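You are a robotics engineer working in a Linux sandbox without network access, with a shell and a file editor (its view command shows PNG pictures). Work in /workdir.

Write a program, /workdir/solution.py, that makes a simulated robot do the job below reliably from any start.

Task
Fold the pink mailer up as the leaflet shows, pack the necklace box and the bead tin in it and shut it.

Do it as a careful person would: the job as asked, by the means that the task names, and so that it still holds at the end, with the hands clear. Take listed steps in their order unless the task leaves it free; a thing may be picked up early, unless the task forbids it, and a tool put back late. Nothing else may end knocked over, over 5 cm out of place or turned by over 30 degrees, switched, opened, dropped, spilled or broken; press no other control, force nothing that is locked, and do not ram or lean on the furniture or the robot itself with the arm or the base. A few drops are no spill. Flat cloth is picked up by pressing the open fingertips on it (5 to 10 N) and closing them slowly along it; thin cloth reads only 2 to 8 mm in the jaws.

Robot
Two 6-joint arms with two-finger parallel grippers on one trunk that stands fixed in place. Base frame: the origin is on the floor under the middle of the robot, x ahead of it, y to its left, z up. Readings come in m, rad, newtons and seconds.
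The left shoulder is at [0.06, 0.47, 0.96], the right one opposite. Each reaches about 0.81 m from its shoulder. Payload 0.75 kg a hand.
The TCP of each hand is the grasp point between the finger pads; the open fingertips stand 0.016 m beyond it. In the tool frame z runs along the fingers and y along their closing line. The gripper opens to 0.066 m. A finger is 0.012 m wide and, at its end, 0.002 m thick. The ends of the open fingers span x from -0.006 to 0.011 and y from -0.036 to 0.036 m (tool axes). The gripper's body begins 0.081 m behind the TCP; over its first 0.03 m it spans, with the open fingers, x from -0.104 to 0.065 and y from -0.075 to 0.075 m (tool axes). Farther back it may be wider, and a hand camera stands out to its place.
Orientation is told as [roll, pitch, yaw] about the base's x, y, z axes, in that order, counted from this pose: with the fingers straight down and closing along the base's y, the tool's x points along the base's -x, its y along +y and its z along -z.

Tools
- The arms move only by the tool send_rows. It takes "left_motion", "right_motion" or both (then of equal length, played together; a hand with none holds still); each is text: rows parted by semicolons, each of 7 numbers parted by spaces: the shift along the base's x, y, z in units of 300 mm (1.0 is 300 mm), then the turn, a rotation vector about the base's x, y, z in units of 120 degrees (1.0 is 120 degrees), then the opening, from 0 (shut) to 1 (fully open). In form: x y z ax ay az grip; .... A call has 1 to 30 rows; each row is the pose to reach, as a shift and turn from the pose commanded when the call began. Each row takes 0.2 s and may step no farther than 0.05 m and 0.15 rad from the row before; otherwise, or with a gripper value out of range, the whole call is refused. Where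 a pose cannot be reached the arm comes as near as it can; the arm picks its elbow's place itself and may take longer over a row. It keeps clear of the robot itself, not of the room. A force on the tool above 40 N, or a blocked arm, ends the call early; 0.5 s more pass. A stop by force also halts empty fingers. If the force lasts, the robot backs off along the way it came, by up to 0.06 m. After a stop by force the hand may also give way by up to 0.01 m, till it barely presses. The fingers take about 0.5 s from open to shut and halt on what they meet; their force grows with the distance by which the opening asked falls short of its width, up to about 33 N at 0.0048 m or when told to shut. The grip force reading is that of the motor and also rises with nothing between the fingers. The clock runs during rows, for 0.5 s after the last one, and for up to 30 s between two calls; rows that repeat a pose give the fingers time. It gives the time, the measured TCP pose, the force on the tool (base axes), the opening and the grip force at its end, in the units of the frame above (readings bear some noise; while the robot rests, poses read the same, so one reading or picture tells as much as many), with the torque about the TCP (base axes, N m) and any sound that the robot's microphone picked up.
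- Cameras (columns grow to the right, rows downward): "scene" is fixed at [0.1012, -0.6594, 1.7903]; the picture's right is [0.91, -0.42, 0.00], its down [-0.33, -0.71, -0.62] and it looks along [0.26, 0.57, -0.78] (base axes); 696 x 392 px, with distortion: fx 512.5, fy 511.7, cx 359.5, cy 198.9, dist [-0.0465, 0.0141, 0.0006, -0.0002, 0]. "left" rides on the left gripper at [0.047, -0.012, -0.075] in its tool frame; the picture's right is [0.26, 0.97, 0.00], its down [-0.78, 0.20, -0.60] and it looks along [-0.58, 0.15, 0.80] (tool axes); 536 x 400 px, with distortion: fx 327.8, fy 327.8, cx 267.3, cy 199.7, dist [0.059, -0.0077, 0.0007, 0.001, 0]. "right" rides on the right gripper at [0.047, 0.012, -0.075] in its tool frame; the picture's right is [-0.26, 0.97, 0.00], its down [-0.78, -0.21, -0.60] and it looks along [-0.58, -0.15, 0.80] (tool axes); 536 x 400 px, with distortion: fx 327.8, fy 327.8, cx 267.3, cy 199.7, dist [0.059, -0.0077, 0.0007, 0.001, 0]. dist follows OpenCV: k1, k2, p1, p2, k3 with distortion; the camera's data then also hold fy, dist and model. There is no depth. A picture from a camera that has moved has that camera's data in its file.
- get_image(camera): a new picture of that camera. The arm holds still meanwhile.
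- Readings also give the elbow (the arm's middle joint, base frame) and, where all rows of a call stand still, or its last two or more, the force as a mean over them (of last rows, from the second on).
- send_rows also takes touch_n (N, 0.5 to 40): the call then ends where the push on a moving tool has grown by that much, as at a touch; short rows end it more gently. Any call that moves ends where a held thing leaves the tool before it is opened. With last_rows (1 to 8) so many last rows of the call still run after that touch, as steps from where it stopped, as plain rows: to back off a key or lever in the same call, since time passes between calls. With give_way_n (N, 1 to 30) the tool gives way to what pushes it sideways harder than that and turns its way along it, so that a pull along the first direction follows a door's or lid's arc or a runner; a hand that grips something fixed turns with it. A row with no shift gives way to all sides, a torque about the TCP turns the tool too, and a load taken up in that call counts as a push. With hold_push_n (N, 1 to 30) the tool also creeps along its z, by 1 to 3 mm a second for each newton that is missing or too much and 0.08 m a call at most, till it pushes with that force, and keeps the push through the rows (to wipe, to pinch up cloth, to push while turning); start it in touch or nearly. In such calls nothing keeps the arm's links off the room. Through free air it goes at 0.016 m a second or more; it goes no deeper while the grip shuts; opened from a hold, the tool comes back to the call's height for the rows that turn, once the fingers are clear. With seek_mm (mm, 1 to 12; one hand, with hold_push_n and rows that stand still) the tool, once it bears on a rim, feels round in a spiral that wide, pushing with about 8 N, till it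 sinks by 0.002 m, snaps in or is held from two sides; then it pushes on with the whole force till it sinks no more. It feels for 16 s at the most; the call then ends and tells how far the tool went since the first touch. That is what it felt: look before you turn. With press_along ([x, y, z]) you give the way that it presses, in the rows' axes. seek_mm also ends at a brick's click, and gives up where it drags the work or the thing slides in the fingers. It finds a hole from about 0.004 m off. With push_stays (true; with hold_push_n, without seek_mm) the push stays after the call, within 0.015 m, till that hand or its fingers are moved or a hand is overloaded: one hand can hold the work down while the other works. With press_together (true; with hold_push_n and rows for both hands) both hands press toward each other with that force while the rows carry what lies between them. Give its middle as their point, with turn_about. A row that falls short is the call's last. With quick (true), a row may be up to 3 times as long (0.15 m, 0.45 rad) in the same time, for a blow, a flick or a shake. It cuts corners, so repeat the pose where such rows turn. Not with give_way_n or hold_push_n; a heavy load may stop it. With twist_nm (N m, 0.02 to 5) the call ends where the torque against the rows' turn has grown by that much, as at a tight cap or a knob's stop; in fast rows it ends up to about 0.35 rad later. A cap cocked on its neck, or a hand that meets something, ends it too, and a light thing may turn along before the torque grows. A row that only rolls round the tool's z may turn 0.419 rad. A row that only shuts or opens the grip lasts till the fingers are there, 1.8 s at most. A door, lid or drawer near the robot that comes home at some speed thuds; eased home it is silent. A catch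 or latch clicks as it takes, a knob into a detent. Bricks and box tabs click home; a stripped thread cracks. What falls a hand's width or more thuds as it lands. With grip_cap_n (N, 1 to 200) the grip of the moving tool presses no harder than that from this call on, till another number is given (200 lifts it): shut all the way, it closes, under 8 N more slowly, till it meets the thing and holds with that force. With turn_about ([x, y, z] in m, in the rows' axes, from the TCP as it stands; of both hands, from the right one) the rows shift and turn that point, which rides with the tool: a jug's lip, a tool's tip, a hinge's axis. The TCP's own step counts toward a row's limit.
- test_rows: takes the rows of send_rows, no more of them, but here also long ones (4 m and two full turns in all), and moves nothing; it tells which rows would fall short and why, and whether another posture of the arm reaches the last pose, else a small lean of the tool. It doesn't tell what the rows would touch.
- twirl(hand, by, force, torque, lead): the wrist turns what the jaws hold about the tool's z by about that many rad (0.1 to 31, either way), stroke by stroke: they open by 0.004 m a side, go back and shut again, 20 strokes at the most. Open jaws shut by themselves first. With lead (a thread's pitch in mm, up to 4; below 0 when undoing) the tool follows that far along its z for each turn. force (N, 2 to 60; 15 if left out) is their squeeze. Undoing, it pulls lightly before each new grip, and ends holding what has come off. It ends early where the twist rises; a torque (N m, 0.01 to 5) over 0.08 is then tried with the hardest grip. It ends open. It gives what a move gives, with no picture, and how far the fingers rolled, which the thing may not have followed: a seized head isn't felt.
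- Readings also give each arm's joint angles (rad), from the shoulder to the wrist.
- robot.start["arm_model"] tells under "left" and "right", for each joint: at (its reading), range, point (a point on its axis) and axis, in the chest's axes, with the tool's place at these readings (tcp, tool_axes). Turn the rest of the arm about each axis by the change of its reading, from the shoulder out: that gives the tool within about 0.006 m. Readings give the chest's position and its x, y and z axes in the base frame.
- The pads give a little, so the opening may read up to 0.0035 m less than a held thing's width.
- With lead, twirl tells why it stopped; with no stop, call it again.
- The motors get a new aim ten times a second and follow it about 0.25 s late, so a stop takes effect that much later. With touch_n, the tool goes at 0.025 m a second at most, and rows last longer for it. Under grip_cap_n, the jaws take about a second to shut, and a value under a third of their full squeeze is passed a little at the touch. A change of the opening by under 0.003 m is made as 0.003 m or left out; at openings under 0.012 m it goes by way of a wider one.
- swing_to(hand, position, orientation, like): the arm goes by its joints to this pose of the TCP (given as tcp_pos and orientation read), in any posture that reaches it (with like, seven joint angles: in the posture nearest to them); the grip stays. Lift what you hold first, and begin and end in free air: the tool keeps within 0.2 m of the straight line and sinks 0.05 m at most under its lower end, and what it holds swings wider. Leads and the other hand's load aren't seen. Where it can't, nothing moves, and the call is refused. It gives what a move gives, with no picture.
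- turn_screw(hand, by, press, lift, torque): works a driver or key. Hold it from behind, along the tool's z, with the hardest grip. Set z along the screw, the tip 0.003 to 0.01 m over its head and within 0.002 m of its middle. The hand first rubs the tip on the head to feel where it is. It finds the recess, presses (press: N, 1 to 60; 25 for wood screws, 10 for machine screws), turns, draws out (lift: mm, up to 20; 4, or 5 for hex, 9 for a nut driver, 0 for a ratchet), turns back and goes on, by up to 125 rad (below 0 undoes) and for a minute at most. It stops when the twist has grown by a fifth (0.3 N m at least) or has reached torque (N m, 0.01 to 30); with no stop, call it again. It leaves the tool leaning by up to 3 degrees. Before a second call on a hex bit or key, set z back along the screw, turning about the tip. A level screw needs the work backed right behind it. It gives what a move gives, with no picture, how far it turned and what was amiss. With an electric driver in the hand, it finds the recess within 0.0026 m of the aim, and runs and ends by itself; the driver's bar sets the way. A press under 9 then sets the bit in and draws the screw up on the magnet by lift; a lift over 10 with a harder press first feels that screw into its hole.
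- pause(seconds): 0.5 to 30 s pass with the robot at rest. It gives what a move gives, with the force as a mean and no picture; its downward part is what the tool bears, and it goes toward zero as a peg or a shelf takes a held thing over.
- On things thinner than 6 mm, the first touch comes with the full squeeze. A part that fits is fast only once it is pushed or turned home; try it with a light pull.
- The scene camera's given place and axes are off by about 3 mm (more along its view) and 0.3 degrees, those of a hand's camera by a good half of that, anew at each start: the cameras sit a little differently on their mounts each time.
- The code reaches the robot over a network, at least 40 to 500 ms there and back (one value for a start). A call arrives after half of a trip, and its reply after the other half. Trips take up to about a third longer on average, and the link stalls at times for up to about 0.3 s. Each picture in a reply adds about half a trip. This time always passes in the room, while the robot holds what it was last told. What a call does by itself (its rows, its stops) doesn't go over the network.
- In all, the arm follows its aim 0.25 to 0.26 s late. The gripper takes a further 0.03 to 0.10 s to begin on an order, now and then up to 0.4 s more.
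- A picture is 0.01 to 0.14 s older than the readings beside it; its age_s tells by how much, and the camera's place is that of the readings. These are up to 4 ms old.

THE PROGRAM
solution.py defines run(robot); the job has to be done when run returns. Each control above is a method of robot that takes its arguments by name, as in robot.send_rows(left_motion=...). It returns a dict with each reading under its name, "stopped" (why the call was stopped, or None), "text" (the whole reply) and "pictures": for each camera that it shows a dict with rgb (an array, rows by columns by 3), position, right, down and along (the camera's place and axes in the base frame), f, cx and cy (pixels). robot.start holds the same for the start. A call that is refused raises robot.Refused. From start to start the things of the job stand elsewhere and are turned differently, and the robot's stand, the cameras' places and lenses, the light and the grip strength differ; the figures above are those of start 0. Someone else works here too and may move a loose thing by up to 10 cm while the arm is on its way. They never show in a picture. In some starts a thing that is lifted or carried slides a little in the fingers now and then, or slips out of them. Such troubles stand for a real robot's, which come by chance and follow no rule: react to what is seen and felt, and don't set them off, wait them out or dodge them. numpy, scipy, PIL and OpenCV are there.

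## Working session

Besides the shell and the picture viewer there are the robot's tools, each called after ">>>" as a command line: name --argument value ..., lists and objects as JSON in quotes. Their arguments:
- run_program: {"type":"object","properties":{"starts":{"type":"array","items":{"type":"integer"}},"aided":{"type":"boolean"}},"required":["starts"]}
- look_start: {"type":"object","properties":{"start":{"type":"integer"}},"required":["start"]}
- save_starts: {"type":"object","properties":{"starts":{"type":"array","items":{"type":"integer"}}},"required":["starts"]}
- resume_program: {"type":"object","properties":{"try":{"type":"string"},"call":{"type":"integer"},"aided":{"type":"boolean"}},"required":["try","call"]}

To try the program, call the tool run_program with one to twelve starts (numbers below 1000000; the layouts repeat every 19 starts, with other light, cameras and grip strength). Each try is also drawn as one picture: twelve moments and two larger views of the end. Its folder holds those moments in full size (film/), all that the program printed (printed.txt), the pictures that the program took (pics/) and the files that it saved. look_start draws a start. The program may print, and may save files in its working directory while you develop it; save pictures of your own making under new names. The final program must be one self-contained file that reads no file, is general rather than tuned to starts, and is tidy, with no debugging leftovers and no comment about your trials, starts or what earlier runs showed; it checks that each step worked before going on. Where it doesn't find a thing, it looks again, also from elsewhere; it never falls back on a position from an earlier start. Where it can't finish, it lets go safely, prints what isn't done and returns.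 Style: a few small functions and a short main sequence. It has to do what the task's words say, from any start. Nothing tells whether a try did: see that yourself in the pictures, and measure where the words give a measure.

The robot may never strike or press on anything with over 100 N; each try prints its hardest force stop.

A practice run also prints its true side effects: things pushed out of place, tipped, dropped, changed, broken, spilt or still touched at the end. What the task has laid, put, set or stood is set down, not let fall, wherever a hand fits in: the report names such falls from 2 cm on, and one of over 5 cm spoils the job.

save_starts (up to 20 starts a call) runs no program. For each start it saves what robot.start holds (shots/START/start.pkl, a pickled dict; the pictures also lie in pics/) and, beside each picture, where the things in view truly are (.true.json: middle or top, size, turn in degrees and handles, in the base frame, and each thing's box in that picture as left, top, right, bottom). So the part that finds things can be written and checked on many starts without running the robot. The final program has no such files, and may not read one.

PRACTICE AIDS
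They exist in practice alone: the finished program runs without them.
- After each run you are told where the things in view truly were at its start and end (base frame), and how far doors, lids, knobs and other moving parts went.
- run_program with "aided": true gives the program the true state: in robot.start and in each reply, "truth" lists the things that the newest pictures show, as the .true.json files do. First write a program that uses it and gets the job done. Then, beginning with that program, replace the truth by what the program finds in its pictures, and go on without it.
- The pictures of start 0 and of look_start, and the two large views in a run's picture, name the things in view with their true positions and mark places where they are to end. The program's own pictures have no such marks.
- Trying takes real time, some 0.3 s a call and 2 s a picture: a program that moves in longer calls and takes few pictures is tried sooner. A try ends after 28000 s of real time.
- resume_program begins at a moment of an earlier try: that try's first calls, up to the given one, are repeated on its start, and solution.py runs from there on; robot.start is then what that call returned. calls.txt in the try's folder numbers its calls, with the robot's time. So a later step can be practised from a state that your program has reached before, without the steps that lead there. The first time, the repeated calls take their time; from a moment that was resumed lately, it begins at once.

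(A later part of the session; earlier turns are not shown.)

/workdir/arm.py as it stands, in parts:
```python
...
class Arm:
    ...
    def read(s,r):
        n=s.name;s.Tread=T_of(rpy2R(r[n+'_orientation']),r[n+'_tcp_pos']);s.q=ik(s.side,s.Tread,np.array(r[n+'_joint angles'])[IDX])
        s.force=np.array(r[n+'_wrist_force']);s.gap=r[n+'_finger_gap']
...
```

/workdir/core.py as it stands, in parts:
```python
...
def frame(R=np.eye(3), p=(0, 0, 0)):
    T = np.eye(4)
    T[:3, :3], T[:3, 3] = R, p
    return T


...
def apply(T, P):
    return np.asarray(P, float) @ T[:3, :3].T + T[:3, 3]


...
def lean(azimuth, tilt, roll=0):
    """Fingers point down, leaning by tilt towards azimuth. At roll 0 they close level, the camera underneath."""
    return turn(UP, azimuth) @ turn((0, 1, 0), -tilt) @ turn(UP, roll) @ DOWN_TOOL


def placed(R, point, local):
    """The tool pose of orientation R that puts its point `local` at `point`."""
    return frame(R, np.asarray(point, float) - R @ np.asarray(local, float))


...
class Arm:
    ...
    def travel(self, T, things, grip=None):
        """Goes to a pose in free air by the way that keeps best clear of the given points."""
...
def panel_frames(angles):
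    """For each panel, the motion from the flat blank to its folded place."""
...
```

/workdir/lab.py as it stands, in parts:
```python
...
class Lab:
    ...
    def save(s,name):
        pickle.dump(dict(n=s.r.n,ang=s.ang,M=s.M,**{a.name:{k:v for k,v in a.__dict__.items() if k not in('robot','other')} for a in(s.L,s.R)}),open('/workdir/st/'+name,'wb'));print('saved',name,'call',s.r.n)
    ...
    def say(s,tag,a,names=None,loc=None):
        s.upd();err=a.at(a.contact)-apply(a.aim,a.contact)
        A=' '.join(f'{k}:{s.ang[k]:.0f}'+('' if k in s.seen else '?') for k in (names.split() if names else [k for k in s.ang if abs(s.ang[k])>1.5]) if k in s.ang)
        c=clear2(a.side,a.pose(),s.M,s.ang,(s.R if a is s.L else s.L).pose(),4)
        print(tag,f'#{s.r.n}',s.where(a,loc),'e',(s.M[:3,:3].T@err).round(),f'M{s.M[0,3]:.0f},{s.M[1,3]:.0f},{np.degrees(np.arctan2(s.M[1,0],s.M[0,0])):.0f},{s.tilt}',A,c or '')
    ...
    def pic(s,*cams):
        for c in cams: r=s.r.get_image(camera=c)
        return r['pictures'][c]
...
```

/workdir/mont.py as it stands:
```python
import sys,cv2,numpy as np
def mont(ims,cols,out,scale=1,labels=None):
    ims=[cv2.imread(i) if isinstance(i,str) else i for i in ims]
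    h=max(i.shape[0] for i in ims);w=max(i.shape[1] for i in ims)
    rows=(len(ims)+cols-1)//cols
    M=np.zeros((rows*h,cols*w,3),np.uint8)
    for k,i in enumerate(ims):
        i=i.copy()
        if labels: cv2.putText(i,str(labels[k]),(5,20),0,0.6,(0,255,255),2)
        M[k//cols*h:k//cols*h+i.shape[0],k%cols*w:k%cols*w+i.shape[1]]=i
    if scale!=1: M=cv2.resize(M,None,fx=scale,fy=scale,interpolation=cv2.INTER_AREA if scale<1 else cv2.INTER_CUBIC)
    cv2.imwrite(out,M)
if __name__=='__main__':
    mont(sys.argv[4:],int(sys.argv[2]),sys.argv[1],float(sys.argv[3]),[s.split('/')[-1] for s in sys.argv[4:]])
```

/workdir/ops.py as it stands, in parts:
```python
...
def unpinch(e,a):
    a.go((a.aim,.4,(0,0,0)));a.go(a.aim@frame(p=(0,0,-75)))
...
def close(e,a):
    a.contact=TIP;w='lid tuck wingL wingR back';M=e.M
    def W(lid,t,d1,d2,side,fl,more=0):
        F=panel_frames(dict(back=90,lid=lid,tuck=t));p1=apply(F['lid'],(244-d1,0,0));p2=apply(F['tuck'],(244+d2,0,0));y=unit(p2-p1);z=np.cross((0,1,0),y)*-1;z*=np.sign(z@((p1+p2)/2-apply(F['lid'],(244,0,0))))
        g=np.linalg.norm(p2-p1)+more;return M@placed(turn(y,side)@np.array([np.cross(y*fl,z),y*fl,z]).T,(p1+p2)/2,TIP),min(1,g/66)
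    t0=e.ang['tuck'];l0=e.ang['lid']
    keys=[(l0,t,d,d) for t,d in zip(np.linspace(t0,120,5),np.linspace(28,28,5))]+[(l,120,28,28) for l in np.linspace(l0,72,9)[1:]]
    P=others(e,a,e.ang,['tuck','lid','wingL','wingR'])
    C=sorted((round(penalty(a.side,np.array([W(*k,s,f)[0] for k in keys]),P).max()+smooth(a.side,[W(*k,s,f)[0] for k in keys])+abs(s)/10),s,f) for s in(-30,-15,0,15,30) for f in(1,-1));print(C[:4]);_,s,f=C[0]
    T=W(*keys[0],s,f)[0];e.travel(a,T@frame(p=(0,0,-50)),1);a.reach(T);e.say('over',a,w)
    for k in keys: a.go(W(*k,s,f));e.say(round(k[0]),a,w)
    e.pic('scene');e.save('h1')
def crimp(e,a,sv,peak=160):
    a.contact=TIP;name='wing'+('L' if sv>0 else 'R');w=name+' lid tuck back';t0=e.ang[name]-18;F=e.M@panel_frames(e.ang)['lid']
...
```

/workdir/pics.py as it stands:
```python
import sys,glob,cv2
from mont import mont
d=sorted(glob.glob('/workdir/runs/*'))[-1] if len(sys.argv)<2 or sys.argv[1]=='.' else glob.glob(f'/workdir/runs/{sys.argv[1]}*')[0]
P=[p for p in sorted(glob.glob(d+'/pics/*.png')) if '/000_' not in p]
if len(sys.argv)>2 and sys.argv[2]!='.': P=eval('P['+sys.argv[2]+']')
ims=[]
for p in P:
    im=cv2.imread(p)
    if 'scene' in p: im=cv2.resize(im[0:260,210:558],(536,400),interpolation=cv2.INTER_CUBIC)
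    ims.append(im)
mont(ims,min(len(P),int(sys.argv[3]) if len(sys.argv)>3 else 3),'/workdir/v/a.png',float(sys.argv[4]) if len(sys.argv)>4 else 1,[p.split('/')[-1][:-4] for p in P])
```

>>> resume_program --try "054_start10" --call 483 --aided true

```text
start 10: the program ran to its end; ended at 1129 s after 60 calls; force stops 0; side effects: order box left side is still touched; order box left inner is still touched; picture: runs/055_start10/film.png
truly, at the start (base frame, m): pink mailer middle [0.315, 0.112, 0.741], turned -89.0 degrees; necklace box middle [0.33, -0.316, 0.758], turned 129.0 degrees; pink mailer inside top [0.319, 0.112, 0.743], turned -89.0 degrees; bead tin middle [0.415, -0.257, 0.757], turned -55.0 degrees; pink mailer front wall middle [0.222, 0.11, 0.741], turned to 0.0 degrees (shut 90.0, open 0.0); pink mailer right outer wall middle [0.317, -0.018, 0.741], turned to 0.0 degrees (shut 90.0, open 0.0); pink mailer right front ear middle [0.226, -0.012, 0.741], turned to -0.0 degrees (shut 90.0, open 0.0); pink mailer right wall top middle [0.318, -0.052, 0.741], turned to 0.0 degrees (shut 90.0, open 0.0); pink mailer right inner wall middle [0.319, -0.087, 0.741], turned to 0.0 degrees (shut 90.0, open 0.0); pink mailer back wall middle [0.408, 0.114, 0.741], turned to -0.0 degrees (shut 90.0, open 0.0); pink mailer right back ear middle [0.409, -0.008, 0.741], turned to 0.0 degrees (shut 90.0, open 0.0); blue bead board middle [0.362, -0.294, 0.744], turned 125.0 degrees; pink mailer left front ear middle [0.22, 0.233, 0.741], turned to -0.0 degrees (shut 90.0, open 0.0); pink mailer left outer wall middle [0.312, 0.242, 0.741], turned to 0.0 degrees (shut 90.0, open 0.0); pink mailer left back ear middle [0.404, 0.237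, 0.741], turned to 0.0 degrees (shut 90.0, open 0.0); pink mailer left wall top middle [0.311, 0.277, 0.741], turned to 0.0 degrees (shut 90.0, open 0.0)
truly, at the end (base frame, m): pink mailer middle [0.313, 0.088, 0.742], turned -66.0 degrees; necklace box middle [0.328, 0.065, 0.753], turned -66.0 degrees; pink mailer inside top [0.316, 0.089, 0.743], turned -66.0 degrees; bead tin middle [0.313, 0.128, 0.752], turned -19.0 degrees; pink mailer left front ear middle [0.243, 0.161, 0.771], turned to 89.6 degrees (shut 90.0, open 0.0); pink mailer left wall top middle [0.274, 0.175, 0.805], turned to 87.5 degrees (shut 90.0, open 0.0); pink mailer left inner wall middle [0.275, 0.172, 0.774], turned to 92.9 degrees (shut 90.0, open 0.0); pink mailer left outer wall middle [0.273, 0.178, 0.773], turned to 89.6 degrees (shut 90.0, open 0.0); pink mailer right lid wing middle [0.385, 0.026, 0.867], turned to 92.1 degrees (shut 90.0, open 0.0); pink mailer left back ear middle [0.305, 0.188, 0.772], turned to 89.6 degrees (shut 90.0, open 0.0); pink mailer right wall top middle [0.351, 0.001, 0.805], turned to 91.3 degrees (shut 90.0, open 0.0); pink mailer left lid wing middle [0.316, 0.182, 0.867], turned to 95.2 degrees (shut 90.0, open 0.0); pink mailer front wall middle [0.257, 0.063, 0.773], turned to 90.5 degrees (shut 90.0, open 0.0); pink mailer right outer wall middle [0.353, -0.002, 0.774], turned to 89.6 degrees (shut 90.0, open 0.0); pink mailer back wall middle [0.369, 0.113, 0.773], turned to 90.2 degrees (shut 90.0, open 0.0); pink mailer lid middle [0.372, 0.114, 0.865], turned to -3.4 degrees (shut 90.0, open 0.0)
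truly, parts that move: pink mailer front wall turns from 90 (shut) to 0 (open) degrees: 0 at the start, 0 to 90.6 on the way, 90.5 at the end; pink mailer right outer wall turns from 90 (shut) to 0 (open) degrees: 0 at the start, 0 to 90.1 on the way, 89.6 at the end; pink mailer right front ear turns from 90 (shut) to 0 (open) degrees: -0 at the start, -0 to -0 on the way, -0 at the end; pink mailer right wall top turns from 90 (shut) to 0 (open) degrees: 0 at the start, 0 to 92.6 on the way, 91.3 at the end; pink mailer right inner wall turns from 90 (shut) to 0 (open) degrees: 0 at the start, 0 to 0 on the way, 0 at the end; pink mailer back wall turns from 90 (shut) to 0 (open) degrees: -0 at the start, -0 to 91.2 on the way, 90.2 at the end; pink mailer right back ear turns from 90 (shut) to 0 (open) degrees: 0 at the start, 0 to 0 on the way, 0 at the end; pink mailer left front ear turns from 90 (shut) to 0 (open) degrees: -0 at the start, -0 to 89.6 on the way, 89.6 at the end
pinch (-25, 20, -1) 42
travel left 4 0.8 [ 1.2  0.3  2.  -0.5  0.9 -1.2]
touch #496 [-24.5  92.4  66.3] e [1. 1. 2.] M313,84,23,0 topL:81 
top #498 [-24.6  92.8  65.8] e [ 0.  1. -0.] M313,84,23,0 topL:81 innerL:98 
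top #501 [-23.4  95.8  87.8] e [2. 1. 1.] M313,84,23,0 topL:81 innerL:98 
pinched #508 [-24.6  94.4  42.4] e [ 0. -1. -0.] M313,84,23,0 front:90 outerR:90 fearR:90? topR:93 innerR:99? back:90 bearR:90? fearL:90? outerL:90 bearL:90? topL:81 innerL:99 wingL:95 tuck:87 
8.5
saved g3 call 510
[(99.0, 195, 70, -1), (114.0, 195, 55, -1), (130.0, 175, 70, -1), (142.0, 175, 55, -1), (147.0, 195, 40, -1), (148.0, 175, 40, -1)]
!! 512 ['right hand out of reach, approached as far as the arm can: row 15 (row 15: the arm is stretched; short by 0.008 m and 0.087 rad)']
shut #517 [  59.4 -122.   128.5] e [-3. -1. -6.] M313,84,23,0 wingR:1 lid:0 tuck:87 back:90 
2.1
1 #518 [  51.1 -118.1  130.9] e [-3. -1. -5.] M312,84,23,0 wingR:27 lid:-6 tuck:87 back:90 
4 #519 [  38.  -107.3  132. ] e [-4. -0. -5.] M312,84,23,0 wingR:54 lid:-5 tuck:87 back:90 
7 #520 [ 43.3 -89.3 151.6] e [ 5.  1. 14.] M311,83,22,6 wingR:63 lid:-10 tuck:84 back:90 
10 #521 [ 47.9 -73.6 167.4] e [ 7.  2. 30.] M310,84,22,11 wingR:71 lid:-17 tuck:81 back:89 
rest #526 [  21.6 -103.6  194.6] e [-1.  0. -1.] M312,85,23,2 wingR:40 lid:-5 tuck:83 back:89 
saved g4 call 526
[(6.0, (0, 65, 0)), (6.0, (0, 75, 0)), (7.0, (0, 65, 180)), (8.0, (0, 55, 0)), (8.0, (0, 75, 180)), (13.0, (0, 55, 180)), (15.0, (0, 45, 0)), (52.0, (0, 45, 180))]
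56 #536 [  62.1 -111.6   94.8] e [ 2. -6. -3.] M312,86,23,0 wingR:50 lid:-4 tuck:83 back:90 
89 #537 [ 62.2 -97.4  96.2] e [ 6. -7. -2.] M312,86,23,1 wingR:75 lid:-4 tuck:83 back:90 
123 #538 [ 49.4 -69.8  95.8] e [-6.  5. -2.] M313,87,24,1 wingR:124 lid:-5 tuck:83 back:90 
156 #539 [ 59.4 -65.   97.4] e [ 2. -2.  0.] M313,87,24,1 wingR:154 lid:-5 tuck:83 back:90 
peak #540 [ 59.4 -65.   97.4] e [ 2. -2.  0.] M313,87,24,1 wingR:154 lid:-5 tuck:83 back:90 
15.100000000000001
rest #543 [  48.9 -135.9  125.1] e [-3.  5.  2.] M313,88,24,0 wingR:92 lid:-3 tuck:83 back:90 
saved g5 call 543
```

```bash
cd /workdir; python - <<'E'
s=open('ops.py').read()
s=s.replace("""    e.pic('scene');e.save('h1')
""","""    e.pic('scene');e.save('h1');finish(e,a,f)
def finish(e,a,f):
    w='lid tuck wingL wingR back front';M=e.M
    def X(lid,tilt,g,up=0):
        p=apply(panel_frames(dict(back=90,lid=lid))['lid'],(216,0,-up));O=lean(0,tilt,90)
        O=O if O[:,1]@(inv(M)@a.aim)[:3,1]>0 else lean(0,tilt,-90)
        return M@placed(O,p,(4,np.sign(O[0,1])*g/2,15)),g/66
    for k in((73,32,36),(74,22,46),(75,15,56),(80,15,60),(85,15,60),(90,15,60),(94,15,60)):
        a.go(X(*k),step=4,swing=3);e.say(k[0],a,w)
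    e.pic('scene');a.go((a.aim,None,(0,0,-10)));e.say('pressed',a,w);e.r.pause(seconds=15)
    a.go((X(90,15,60,5)+((0,0,0),)),step=3);e.say('off',a,w);a.go(X(90,15,60,70));e.r.pause(seconds=10);e.pic('scene',a.name);e.say('end',a,w)
""")
open('ops.py','w').write(s)
E
cat > solution.py <<'E'
import sys;sys.path.insert(0,'/workdir')
from ops import *
def run(robot):
    e=Lab(robot,'g5');L,R=e.L,e.R
    e.travel(R,frame(lean(60,20,0),(330,-200,900)));unpinch(e,L);e.save('h0')
    close(e,L)
E
```

```text
(no output)
```

>>> resume_program --try "055_start10" --call 543 --aided true

```text
start 10: the program ran to its end; ended at 1219 s after 42 calls; force stops 0; side effects: none; picture: runs/056_start10/film.png
truly, at the start (base frame, m): pink mailer middle [0.315, 0.112, 0.741], turned -89.0 degrees; necklace box middle [0.33, -0.316, 0.758], turned 129.0 degrees; pink mailer inside top [0.319, 0.112, 0.743], turned -89.0 degrees; bead tin middle [0.415, -0.257, 0.757], turned -55.0 degrees; pink mailer front wall middle [0.222, 0.11, 0.741], turned to 0.0 degrees (shut 90.0, open 0.0); pink mailer right outer wall middle [0.317, -0.018, 0.741], turned to 0.0 degrees (shut 90.0, open 0.0); pink mailer right front ear middle [0.226, -0.012, 0.741], turned to -0.0 degrees (shut 90.0, open 0.0); pink mailer right wall top middle [0.318, -0.052, 0.741], turned to 0.0 degrees (shut 90.0, open 0.0); pink mailer right inner wall middle [0.319, -0.087, 0.741], turned to 0.0 degrees (shut 90.0, open 0.0); pink mailer back wall middle [0.408, 0.114, 0.741], turned to -0.0 degrees (shut 90.0, open 0.0); pink mailer right back ear middle [0.409, -0.008, 0.741], turned to 0.0 degrees (shut 90.0, open 0.0); blue bead board middle [0.362, -0.294, 0.744], turned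 125.0 degrees; pink mailer left front ear middle [0.22, 0.233, 0.741], turned to -0.0 degrees (shut 90.0, open 0.0); pink mailer left outer wall middle [0.312, 0.242, 0.741], turned to 0.0 degrees (shut 90.0, open 0.0); pink mailer left back ear middle [0.404, 0.237, 0.741], turned to 0.0 degrees (shut 90.0, open 0.0); pink mailer left wall top middle [0.311, 0.277, 0.741], turned to 0.0 degrees (shut 90.0, open 0.0)
truly, at the end (base frame, m): pink mailer lid middle [0.305, 0.085, 0.802], turned to 91.0 degrees (shut 90.0, open 0.0); pink mailer front wall middle [0.248, 0.062, 0.773], turned to 89.2 degrees (shut 90.0, open 0.0); pink mailer tuck flap middle [0.251, 0.063, 0.772], turned to 88.6 degrees (shut 90.0, open 0.0); pink mailer right wall top middle [0.341, -0.003, 0.804], turned to 91.3 degrees (shut 90.0, open 0.0); pink mailer left wall top middle [0.269, 0.173, 0.805], turned to 86.5 degrees (shut 90.0, open 0.0); pink mailer right lid wing middle [0.338, 0.006, 0.779], turned to 92.0 degrees (shut 90.0, open 0.0); pink mailer right front ear middle [0.309, -0.016, 0.772], turned to 89.5 degrees (shut 90.0, open 0.0); pink mailer right inner wall middle [0.34, 0.001, 0.773], turned to 88.0 degrees (shut 90.0, open 0.0); pink mailer right outer wall middle [0.343, -0.006, 0.773], turned to 89.6 degrees (shut 90.0, open 0.0); pink mailer left inner wall middle [0.271, 0.17, 0.774], turned to 92.9 degrees (shut 90.0, open 0.0); pink mailer back wall middle [0.362, 0.108, 0.773], turned to 91.2 degrees (shut 90.0, open 0.0); blue bead board middle [0.362, -0.293, 0.744], turned 125.0 degrees; teal t-shirt middle [0.63, -0.387, 0.772], its own corners (two of the hem, then the upper outer ends) [[0.634, -0.466, 0.741], [0.626, -0.394, 0.741], [0.728, -0.338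, 0.741], [0.553, -0.442, 0.741]], the middle of its top edge [0.652, -0.303, 0.745], 20% lying open
truly, parts that move: pink mailer front wall turns from 90 (shut) to 0 (open) degrees: 0 at the start, 0 to 90.6 on the way, 89.2 at the end; pink mailer right outer wall turns from 90 (shut) to 0 (open) degrees: 0 at the start, 0 to 89.7 on the way, 89.6 at the end; pink mailer right front ear turns from 90 (shut) to 0 (open) degrees: -0 at the start, -0 to 89.6 on the way, 89.5 at the end; pink mailer right wall top turns from 90 (shut) to 0 (open) degrees: 0 at the start, 0 to 92.6 on the way, 91.3 at the end; pink mailer right inner wall turns from 90 (shut) to 0 (open) degrees: 0 at the start, 0 to 88 on the way, 88 at the end; pink mailer back wall turns from 90 (shut) to 0 (open) degrees: -0 at the start, -0 to 91.2 on the way, 91.2 at the end; pink mailer right back ear turns from 90 (shut) to 0 (open) degrees: 0 at the start, 0 to 0 on the way, 0 at the end; pink mailer left front ear turns from 90 (shut) to 0 (open) degrees: -0 at the start, -0 to -0 on the way, -0 at the end
(76, 15, -1), (157, 30, -1), (220, -15, -1)]
over #556 [ 55.7   0.3 173.2] e [1. 0. 0.] M313,88,24,0 lid:-3 tuck:83 wingL:95 wingR:92 back:90 
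-3 #557 [ 57.3  -0.4 173.2] e [ 2. -0.  0.] M312,88,24,0 lid:-3 tuck:83 wingL:95 wingR:92 back:90 
-3 #558 [ 56.5   0.9 172.2] e [1. 0. 2.] M312,87,24,0 lid:-3 tuck:83 wingL:95 wingR:92 back:90 
-3 #559 [ 57.3   1.3 171.9] e [1. 1. 4.] M312,87,24,0 lid:-2 tuck:87 wingL:95 wingR:92 back:90 
-3 #560 [ 57.6   1.5 170.9] e [1. 1. 5.] M312,87,24,0 lid:-2 tuck:95 wingL:95 wingR:92 back:90 
-3 #561 [ 58.3   1.8 168.5] e [1. 1. 4.] M312,87,24,0 lid:-2 tuck:104 wingL:95 wingR:92 back:90 
6 #562 [ 41.7   0.7 166.5] e [1. 1. 5.] M312,88,24,0 lid:5 tuck:106 wingL:95 wingR:92 back:91 
15 #563 [ 34.9   1.2 161.9] e [5. 3. 5.] M307,87,24,0 lid:7 tuck:114 wingL:95 wingR:92 back:91 
25 #564 [ 20.    1.  156.5] e [5. 3. 7.] M307,87,24,0 lid:16 tuck:115 wingL:95 wingR:92 back:91 
34 #565 [  5.9   0.5 147.6] e [4. 2. 8.] M307,87,24,0 lid:25 tuck:117 wingL:95 wingR:92 back:91 
44 #566 [ -3.7   0.7 133. ] e [2. 2. 5.] M303,85,23,0 lid:34 tuck:126 wingL:95 wingR:92 back:91 
53 #567 [-13.9   0.7 121.9] e [1. 2. 8.] M303,85,23,0 lid:42 tuck:126 wingL:95 wingR:92 back:91 
63 #568 [-23.2   1.1 107.5] e [1. 1. 8.] M306,84,23,0 lid:52 tuck:126 wingL:95 wingR:92 back:91 
72 #569 [-30.5   1.1  91.8] e [ 1. -0.  8.] M309,84,23,0 lid:62 tuck:125 wingL:95 wingR:92 back:91 
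saved h1 call 570
73 #571 [-36.5   1.2  89.9] e [5. 1. 7.] M310,84,23,0 lid:65 tuck:125? wingL:95 wingR:92 back:91 front:90 
74 #572 [-42.    1.2  89. ] e [6. 1. 7.] M309,84,23,0 lid:65 tuck:125? wingL:95 wingR:92 back:91 front:90 
75 #573 [-46.1   1.1  88. ] e [6. 3. 6.] M307,84,22,0 lid:67 tuck:125? wingL:95 wingR:92 back:91 front:90 
80 #574 [-49.6   2.7  79.5] e [6. 3. 6.] M307,83,23,0 lid:72 tuck:125? wingL:95 wingR:92 back:91 front:90 
85 #575 [-51.6   2.4  72.4] e [5. 2. 7.] M307,83,23,0 lid:77 tuck:125? wingL:95 wingR:92 back:91 front:90 
90 #576 [-53.3   2.5  64.2] e [4. 2. 6.] M307,83,23,0 lid:83 tuck:125? wingL:95 wingR:92 back:91 front:90 
94 #577 [-53.6   2.7  57.6] e [3. 3. 6.] M307,83,23,0 lid:87 tuck:125? wingL:95 wingR:92 back:91 front:89 
pressed #579 [-53.7   2.2  51.7] e [2. 6. 0.] M305,85,22,0 lid:91 tuck:125? wingL:95 wingR:92 back:91 front:89 
off #581 [-53.9  -2.5  69.1] e [2. 1. 6.] M305,85,22,0 lid:91 tuck:125? wingL:95 wingR:92 back:91 front:89 
end #585 [-53.6  -3.6 132.8] e [ 2. -0.  5.] M305,85,22,0 lid:91 tuck:89 wingL:95? wingR:92 back:91 front:89
```

```bash
cd /workdir
python pics.py 056 '-4:' 4 0.8
```

```text
(no output)
```

View /workdir/v/a.png

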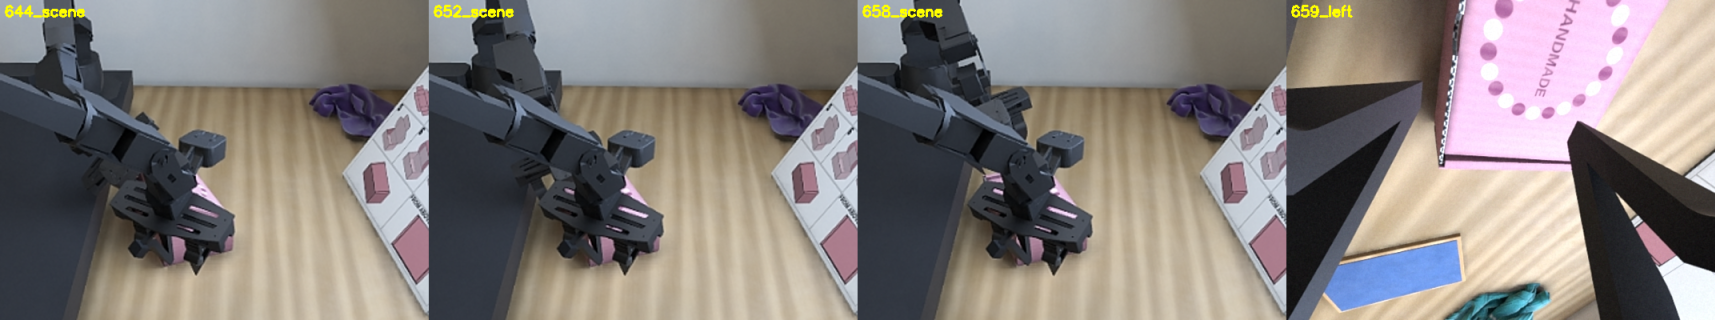

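```bash
cd /workdir; cat lay.py plan.py dev.py flatfit.py; python - <<'E'
from lay import *
E
```

```text
import json,numpy as np
def layout(s):
    T={}
    for c in ('scene','left','right'):
        for t in json.load(open(f'/workdir/shots/{s}/pics/000_{c}.true.json'))['things']: T[t['name']]=t
    if s==13: T['blue bead board']=dict(centre=[.41,-.048,.744],size=[.14,.2,.008],yaw=-60)
    return T
if __name__=='__main__':
  for s in range(19):
    T=layout(s);print(s,[(n[:5],(np.array(T[n]['centre'][:2])*1e3).astype(int).tolist(),T[n]['yaw']) for n in T if 'mailer' not in n])
  print(T['blue bead board'])
from ops import *
from lay import layout
def slacks(side,T):
    "vectorised slack of poses (...,4,4)"
    w=T[...,:3,3]-T[...,:3,2]*HAND-shoulder(side);waist=np.arctan2(w[...,1],w[...,0])
    c=((w*w).sum(-1)-UPPER_LEN**2-FOREARM**2)/(2*UPPER_LEN*FOREARM);bend=np.arccos(np.clip(c,-1,1))
    lift=np.arctan2(np.hypot(w[...,0],w[...,1]),w[...,2])-UPPER_SKEW-np.arctan2(FOREARM*np.sin(bend),UPPER_LEN+FOREARM*np.cos(bend));el=bend+UPPER_SKEW
    A=Rotation.from_euler('ZY',np.stack([waist,lift+el],-1).reshape(-1,2)).as_matrix().reshape(*waist.shape,3,3)
    W=np.swapaxes(A,-1,-2)@T[...,:3,:3]
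    q=np.stack([-side*waist,lift,el-np.maximum(c-1,0)*5,-side*np.arctan2(W[...,1,2],W[...,0,2]),np.arccos(np.clip(W[...,2,2],-1,1)),-side*np.arctan2(W[...,2,1],-W[...,2,0])],-1)
    return np.minimum(q-Q_LOW,Q_HIGH-q).min(-1)
def board(s):
    T=layout(s);b,t=[np.array(T[n]['centre'][:2])*1e3 for n in('necklace box','bead tin')]
    if 'blue bead board' in T: c=np.array(T['blue bead board']['centre'][:2])*1e3
    else: c=.61*b+.39*t
    return frame(turn(UP,T['bead tin']['yaw']),[*c,TABLE])
def board_dist(B,P):
    d=np.abs(apply(inv(B),P)[...,:2])-(70,100);return np.linalg.norm(np.maximum(d,0),axis=-1)+np.minimum(d.max(-1),0)
G=np.array([(x,y,a) for x in range(260,470,15) for y in range(60,340,15) for a in range(-45,61,7)])
MS=np.array([frame(turn(UP,a),(x,y,TABLE)) for x,y,a in G])
def ap(Ms,P): return np.einsum('nij,pj->npi',Ms[:,:3,:3],P)+Ms[:,None,:3,3]
def keep(Ms,Ts,gap=66):
    P=np.vstack([hand_points(T,gap) for T in Ts]);Q=ap(Ms,P);return np.maximum(Q[...,0]-178,Q[...,2]-839).min(1)
def feas(side,Ts): return slacks(side,MS[:,None]@np.array(Ts)[None]).min(1)
if __name__=='__main__':
    sv=-1
    def mir(T): D=np.diag([1,-1,1,1.]);return D@T@D
    ears=[mir(ear2_pose(su,1,t)) for su in(1,-1) for t in(-5,40,80,120,150)]
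    nud=[placed(lean(90,40,6),(u,-v,z),TIP) for u in(-30,30) for v,z in((132,1),(180,35))]
    def side(flip,lam,part):
        O=lambda tilt,l:turn((0,1,0),-l)@lean(-90*sv,tilt,90*flip)
        W=[(235,0,18,0),(214,9,38,0),(150,40,38,0),(100,60,38,0)] if part==0 else [(100,60,38,0),(64,80,16,lam),(60,40,0,lam),(95,10,0,lam)]
        return [placed(O(t,l),(0,sv*v,z),TIP) for v,z,t,l in W]
    Lh=np.max([feas(1,[placed(turn((0,1,0),-24)@lean(-90,0,90),(0,95,10),TIP)])],0)
    f=dict(ears=feas(-1,ears),nud=feas(-1,nud),pry=np.max([feas(-1,side(fl,0,0)) for fl in(1,-1)],0),roll=np.max([feas(-1,side(fl,lam,1)) for fl in(1,-1) for lam in(20,30,40)],0),L=Lh)
    ang=dict(front=90,back=90,outerL=90,topL=90,innerL=90)
    foot=mailer_points(np.eye(4),ang);foot=foot[foot[:,2]<10];foot=np.vstack([foot[foot[:,1]<-90][::3],[(0,-245,0),(-62,98,0)]]);Q=ap(MS,foot)
    for s in range(19):
        d=board_dist(board(s),Q).min(1);ok=(d>12)&(Q[...,0].min(1)>195)
        out=[]
        for names in(('ears','nud','pry','L'),('ears','nud','pry','roll','L')):
            sc=np.where(ok,np.min([f[n] for n in names],0),-9);i=sc.argmax();out.append((G[i].tolist(),round(sc[i],2),int((sc>.1).sum())))
        print(s,out)
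"""Recording wrapper: logs every call and reply of a try."""
import pickle,numpy as np
class Rec:
    def __init__(s,robot,n0=0):
        s.r=robot;s.start=robot.start;s.Refused=robot.Refused;s.n=n0;s.f=open('log.pkl','wb');s.last=robot.start
        pickle.dump(('start',{},robot.start),s.f)
    def __getattr__(s,name):
        def call(**kw):
            s.n+=1
            r=getattr(s.r,name)(**kw);s.last=r
            pickle.dump((name,kw,r),s.f);s.f.flush();return r
        return call
def load(run):
    import glob
    f=open(glob.glob(f'/workdir/runs/{run}*/log.pkl')[0],'rb');L=[]
    while 1:
        try:L.append(pickle.load(f))
        except EOFError:return L
from card import *
from scipy.ndimage import map_coordinates,gaussian_filter
def outline_pts(step=4):
    S=4;M=np.zeros((500*S,500*S),'u1');o=np.array([150,250])
    for n in PAN: cv2.fillPoly(M,[((np.array(PAN[n][3])+o)*S*16).astype('i4')],255,shift=4)
    for s in SLOTS: cv2.fillPoly(M,[((np.array(s)+o)*S*16).astype('i4')],0,shift=4)
    P=[];N=[];I=[]
    for k,poly in enumerate([PAN[n][3] for n in PAN]+SLOTS):
        poly=np.array(poly,float)
        for e,(a,b) in enumerate(zip(poly,np.roll(poly,-1,0))):
            L=np.linalg.norm(b-a);n=max(1,int(L/step));nn=np.array([b[1]-a[1],a[0]-b[0]])/L
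            for t in (np.arange(n)+.5)/n:
                p=a+t*(b-a);g=lambda q:M[int((q[1]+o[1])*S),int((q[0]+o[0])*S)]>0
                for sg in(1,-1):
                    if g(p-sg*nn*1.5) and not g(p+sg*nn*1.5) and not g(p+sg*nn*3.5): P.append(p);N.append(sg*nn);I.append((k,e))
    return P3(P,TH/2),np.c_[np.array(N),np.zeros(len(N))],np.array(I)
OP,ON,OI=outline_pts()
def pinkness(rgb):
    f=gaussian_filter(rgb.astype('f4'),(.7,.7,0));return f[...,2]*1.0-f[...,1]*.85+f[...,0]*.2
def finger_mask(c,gap,TC):
    m=np.zeros(c['rgb'].shape[:2],'u1')
    for s in(1,-1):
        for pts in ([(11,-2,16),(11,4,16),(-3,-2,16),(-3,4,16),(23,3,-42),(23,31,-42),(-27,0,-42),(-27,31,-42)],[(23,3,-38),(23,32,-38),(31,3,-52),(31,32,-52),(-27,0,-42),(-27,31,-42),(-30,3,-75),(10,3,-70),(10,32,-65)]):
            P=np.array(pts,float);P[:,1]=s*(P[:,1]+gap*500);p=pix({**c,'dist':[0]*5},ap(inv(TC),P/1e3))
            cv2.fillConvexPoly(m,cv2.convexHull(np.clip(p,-5000,5000).astype('i4')),1)
    return cv2.dilate(m,np.ones((9,9),'u1'))>0
def fit(c,CM,mask,ranges=(45,30,20,12,8,5,3,3)):
    I=pinkness(c['rgb']);H,W=I.shape
    for rg in ranges:
        X=ap(CM,OP);p=pix(c,X);t=pix(c,ap(CM,OP+.001*np.cross(ON,[0,0,1])))-p;n=np.c_[t[:,1],-t[:,0]];n/=np.linalg.norm(n,axis=1)[:,None]+1e-9
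        n*=np.sign(((pix(c,ap(CM,OP+.001*ON))-p)*n).sum(1))[:,None]
        s=np.arange(-rg-2,rg+2.1,.5);q=p[:,None]+n[:,None]*s[None,:,None]
        v=map_coordinates(I,[q[...,1],q[...,0]],order=1,mode='nearest');bad=map_coordinates(mask.astype('u1'),[q[...,1],q[...,0]],order=0,cval=1)>0
        g=v[:,:-4]-v[:,4:];g[bad[:,:-4]|bad[:,4:]]=0;s=s[2:-2]
        k=(g*(1-.3*np.abs(s)/rg)).argmax(1);k=np.clip(k,1,len(s)-2);i=np.arange(len(k));a,b,cc=g[i,k-1],g[i,k],g[i,k+1]
        d=s[k]+.5*np.clip((a-cc)/(2*(a-2*b+cc)-1e-6),-1,1);ok=(b>14)&(X[:,2]>.03)&~bad[:,bad.shape[1]//2]
        if ok.sum()<20: return CM,None
        J=np.stack([((pix(c,X+(np.eye(3)[j]*1e-5 if j<3 else np.cross(np.eye(3)[j-3]*1e-5,X)))-p)*n).sum(1)/1e-5 for j in range(6)],1)[ok];d=d[ok];x=np.zeros(6)
        for sc in (rg/2,rg/3,rg/4,rg/5,rg/5):
            w=1/(1+((d-J@x)/sc)**2)**2;A=J.T@(J*w[:,None])/sc**2
            x=np.linalg.solve(A+np.diag([1/.002**2]*3+[1/.02**2]*3),J.T@(w*d)/sc**2)
        CM=T_of(rv(x[3:]),x[:3])@CM
    r=d-J@x
    return CM,dict(n=int((np.abs(r)<1).sum()),tot=int(ok.sum()),r=r,ok=ok,sd=np.sqrt(np.diag(np.linalg.inv(A+1e-6*np.eye(6)))),scale=((pix(c,ap(CM,OP+.001*ON))-p)*n).sum(1)[ok])
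if __name__=='__main__':
    import pickle,dev,sys
    from mont import mont
    res=[];ims=[]
    for run in sys.argv[1:]:
        o=pickle.load(open(f'runs/{run}/cal.pkl','rb'));st=dev.load(run)[0][2]
        m=st['truth'][0];M=T_of(rv([0,0,np.radians(m['yaw']+90)]),[*m['centre'][:2],.7414])
        for h,cmd,r,c in o:
            TC=inv(T_of(rpy2R(st[h+'_orientation']),st[h+'_tcp_pos']))@camT(st['pictures'][h])
            mask=finger_mask(c,r[h+'_finger_gap'],TC);CM,info=fit(c,inv(camT(c))@M,mask)
            Tr=camT(c)@inv(TC);Tt=M@inv(CM)@inv(TC)
            if info and info['n']>60: print(h,info['n'],info['tot'],(Tt[:3,3]-Tr[:3,3]).round(4)*1e3,np.degrees(logR(Tt[:3,:3]@Tr[:3,:3].T)).round(1),(info['sd'][:3]*1e3).round(1));res.append((run,h,cmd,r,Tr,Tt,info))
            im=draw(c,CM,{},1);im[mask]//=2;ims.append(im)
    mont(ims[:8]+ims[22:26],4,'v/a.png',.9);pickle.dump(res,open('res.pkl','wb'))
```

```bash
cd /workdir; ls shots/0 shots/0/pics; python - <<'E'
from mont import mont
import cv2,glob
ims=[cv2.imread(glob.glob(f'shots/{i}/pics/*scene.png')[0]) for i in (1,4,8,11,12,13,15,16,17)]
mont(ims,3,'v/a.png',0.9,[str(i) for i in (1,4,8,11,12,13,15,16,17)])
E
```

```text
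shots/0:
pics
start.pkl

shots/0/pics:
000_left.json
000_left.png
000_left.true.json
000_right.json
000_right.png
000_right.true.json
000_scene.json
000_scene.png
000_scene.true.json
```

View /workdir/v/a.png

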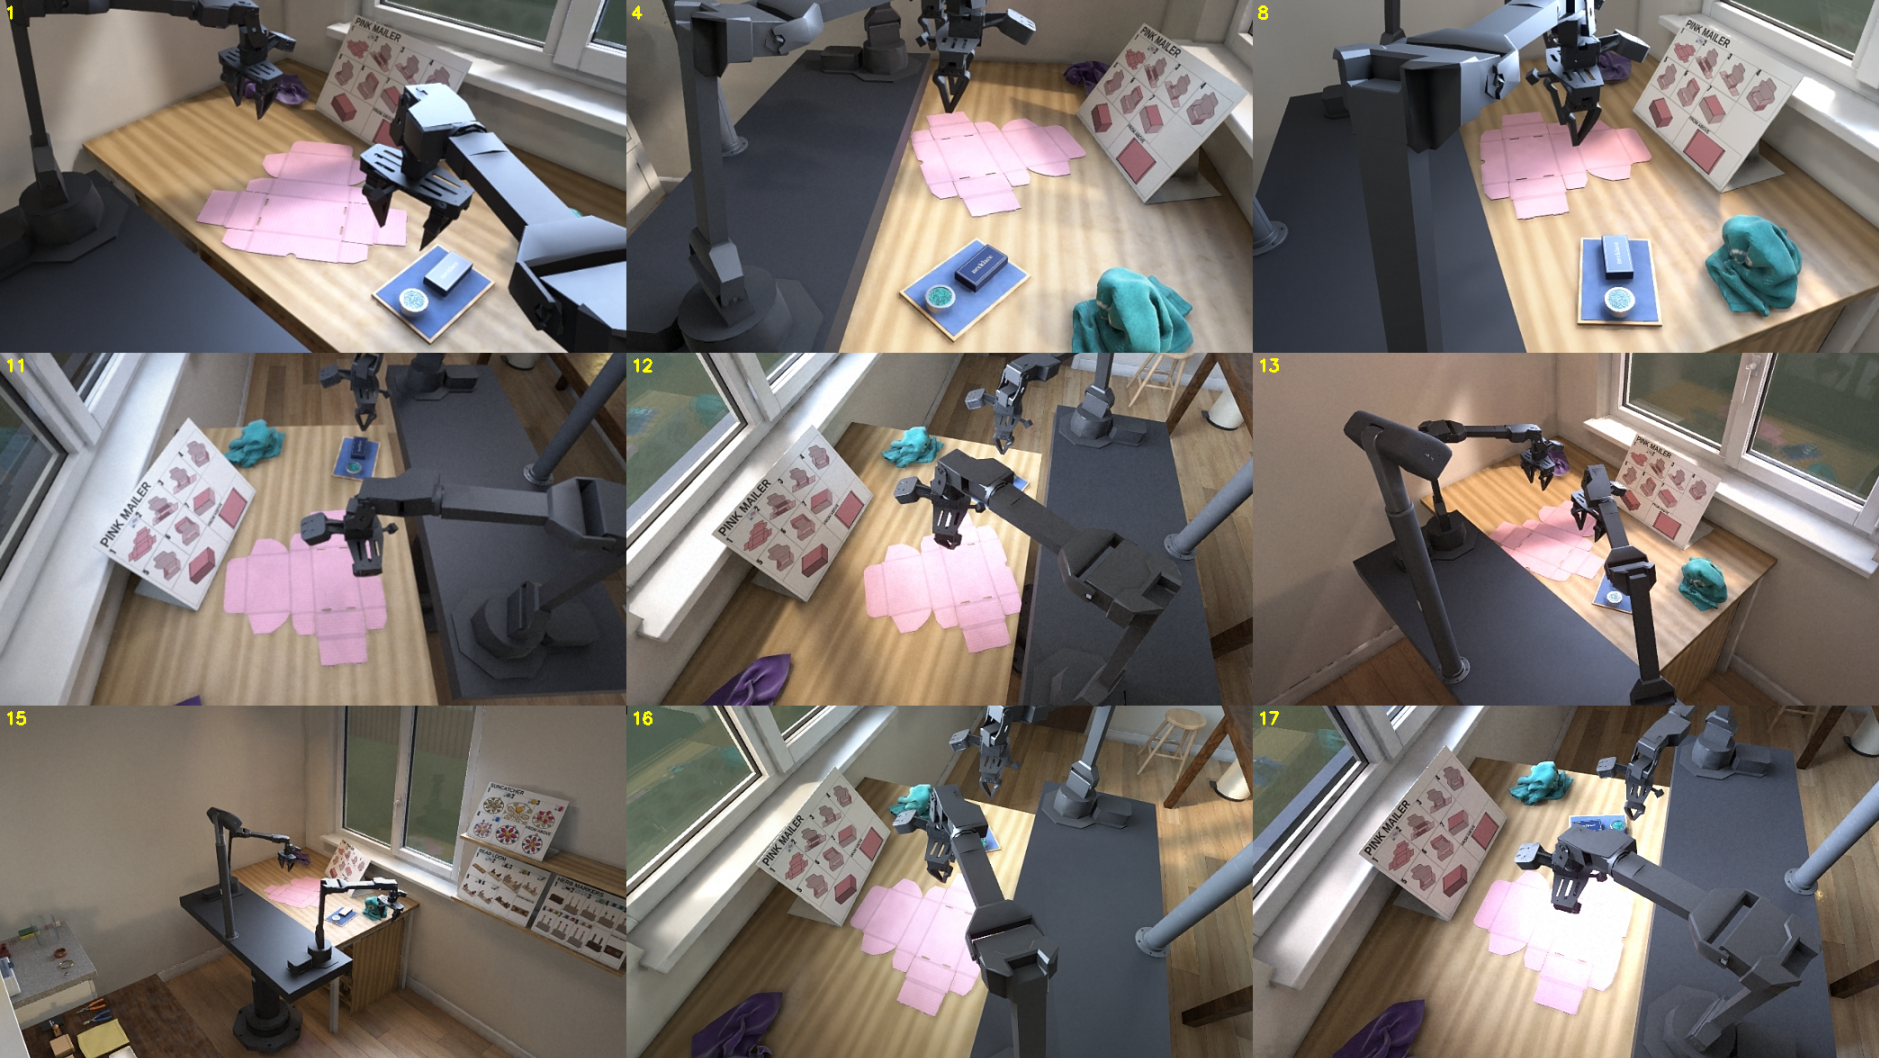

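```bash
cd /workdir; python - <<'E'
from mont import mont
import cv2,glob
ims=[cv2.imread(glob.glob(f'shots/{i}/pics/*left.png')[0]) for i in range(19)]
mont(ims,5,'v/a.png',0.72,[str(i) for i in range(19)])
ims=[cv2.imread(glob.glob(f'shots/{i}/pics/*right.png')[0]) for i in range(19)]
mont(ims,5,'v/b.png',0.6,[str(i) for i in range(19)])
E
python lay.py | cut -c1-220; python plan.py
```

```text
0 [('neckl', [470, -211], -78.0), ('bead ', [367, -226], 98.0)]
1 [('neckl', [509, -102], -93.0), ('bead ', [406, -91], 83.0), ('blue ', [469, -98], -97.0)]
2 [('neckl', [356, -250], -136.0), ('bead ', [289, -171], 40.0), ('blue ', [331, -220], -140.0)]
3 [('neckl', [288, -218], 179.0), ('bead ', [296, -114], -5.0), ('blue ', [291, -178], 175.0)]
4 [('neckl', [384, -235], -36.0), ('bead ', [317, -315], 140.0), ('blue ', [358, -266], -40.0)]
5 [('neckl', [436, -261], -157.0), ('bead ', [401, -162], 19.0), ('blue ', [423, -223], -161.0)]
6 [('neckl', [436, -223], 153.0), ('bead ', [489, -134], -31.0)]
7 [('neckl', [309, -244], 180.0), ('bead ', [317, -140], -4.0), ('blue ', [312, -204], 176.0)]
8 [('neckl', [394, -185], -18.0), ('bead ', [355, -282], 158.0), ('blue ', [379, -223], -22.0)]
9 [('neckl', [333, -182], 12.0), ('bead ', [348, -285], -172.0), ('blue ', [339, -222], 8.0)]
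10 [('neckl', [330, -316], 129.0), ('bead ', [415, -257], -55.0), ('blue ', [362, -294], 125.0)]
11 [('neckl', [316, -211], 169.0), ('bead ', [343, -110], -15.0), ('blue ', [327, -172], 165.0)]
12 [('neckl', [347, -132], -18.0), ('bead ', [307, -228], 158.0), ('blue ', [331, -169], -22.0)]
13 [('neckl', [443, -30], -57.0), ('bead ', [352, -80], 119.0), ('blue ', [410, -48], -60)]
14 [('neckl', [402, -172], 28.0), ('bead ', [445, -267], -156.0), ('blue ', [419, -209], 24.0)]
15 [('neckl', [559, -135], -74.0), ('bead ', [457, -157], 102.0)]
16 [('neckl', [400, -348], -141.0), ('bead ', [341, -262], 35.0)]
17 [('neckl', [425, -119], -70.0), ('bead ', [325, -148], 106.0), ('blue ', [387, -130], -74.0)]
18 [('neckl', [390, -205], -62.0), ('bead ', [295, -248], 114.0), ('blue ', [353, -222], -66.0)]
{'name': 'blue bead board', 'centre': [0.353, -0.222, 0.744], 'size': [0.14, 0.2, 0.008], 'yaw': -66.0, 'tilt': 0, 'foot_top_z': [0.74, 0.748], 'box': [82, -5, 310, 168]}
0 [([320, 195, -10], np.float64(0.04), 0), ([290, 90, 18], np.float64(0.02), 0)]
1 [([320, 195, -10], np.float64(0.04), 0), ([275, 75, 4], np.float64(-0.05), 0)]
2 [([305, 75, 32], np.float64(0.06), 0), ([305, 75, 32], np.float64(0.06), 0)]
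3 [([320, 195, -10], np.float64(0.04), 0), ([380, 60, 25], np.float64(-0.04), 0)]
4 [([320, 195, -10], np.float64(0.04), 0), ([305, 90, 32], np.float64(0.02), 0)]
5 [([320, 195, -10], np.float64(0.04), 0), ([275, 105, 11], np.float64(-0.05), 0)]
6 [([320, 195, -10], np.float64(0.04), 0), ([290, 90, 18], np.float64(0.02), 0)]
7 [([320, 195, -10], np.float64(0.04), 0), ([395, 75, 18], np.float64(-0.07), 0)]
8 [([320, 195, -10], np.float64(0.04), 0), ([335, 135, -17], np.float64(-0.08), 0)]
9 [([320, 195, -10], np.float64(0.04), 0), ([425, 60, 18], np.float64(-0.08), 0)]
10 [([305, 60, 25], np.float64(0.1), 2), ([305, 60, 25], np.float64(0.1), 2)]
11 [([320, 195, -10], np.float64(0.04), 0), ([290, 195, 11], np.float64(-0.12), 0)]
12 [([320, 195, -10], np.float64(0.04), 0), ([305, 195, 11], np.float64(-0.14), 0)]
13 [([275, 240, -3], np.float64(0.0), 0), ([275, 240, 11], np.float64(-0.98), 0)]
14 [([320, 195, -10], np.float64(0.04), 0), ([275, 105, 4], np.float64(-0.06), 0)]
15 [([320, 195, -10], np.float64(0.04), 0), ([305, 75, 11], np.float64(0.02), 0)]
16 [([305, 60, 25], np.float64(0.1), 2), ([305, 60, 25], np.float64(0.1), 2)]
17 [([320, 195, -10], np.float64(0.04), 0), ([275, 195, 4], np.float64(-0.1), 0)]
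18 [([320, 195, -10], np.float64(0.04), 0), ([305, 105, 32], np.float64(-0.03), 0)]
```

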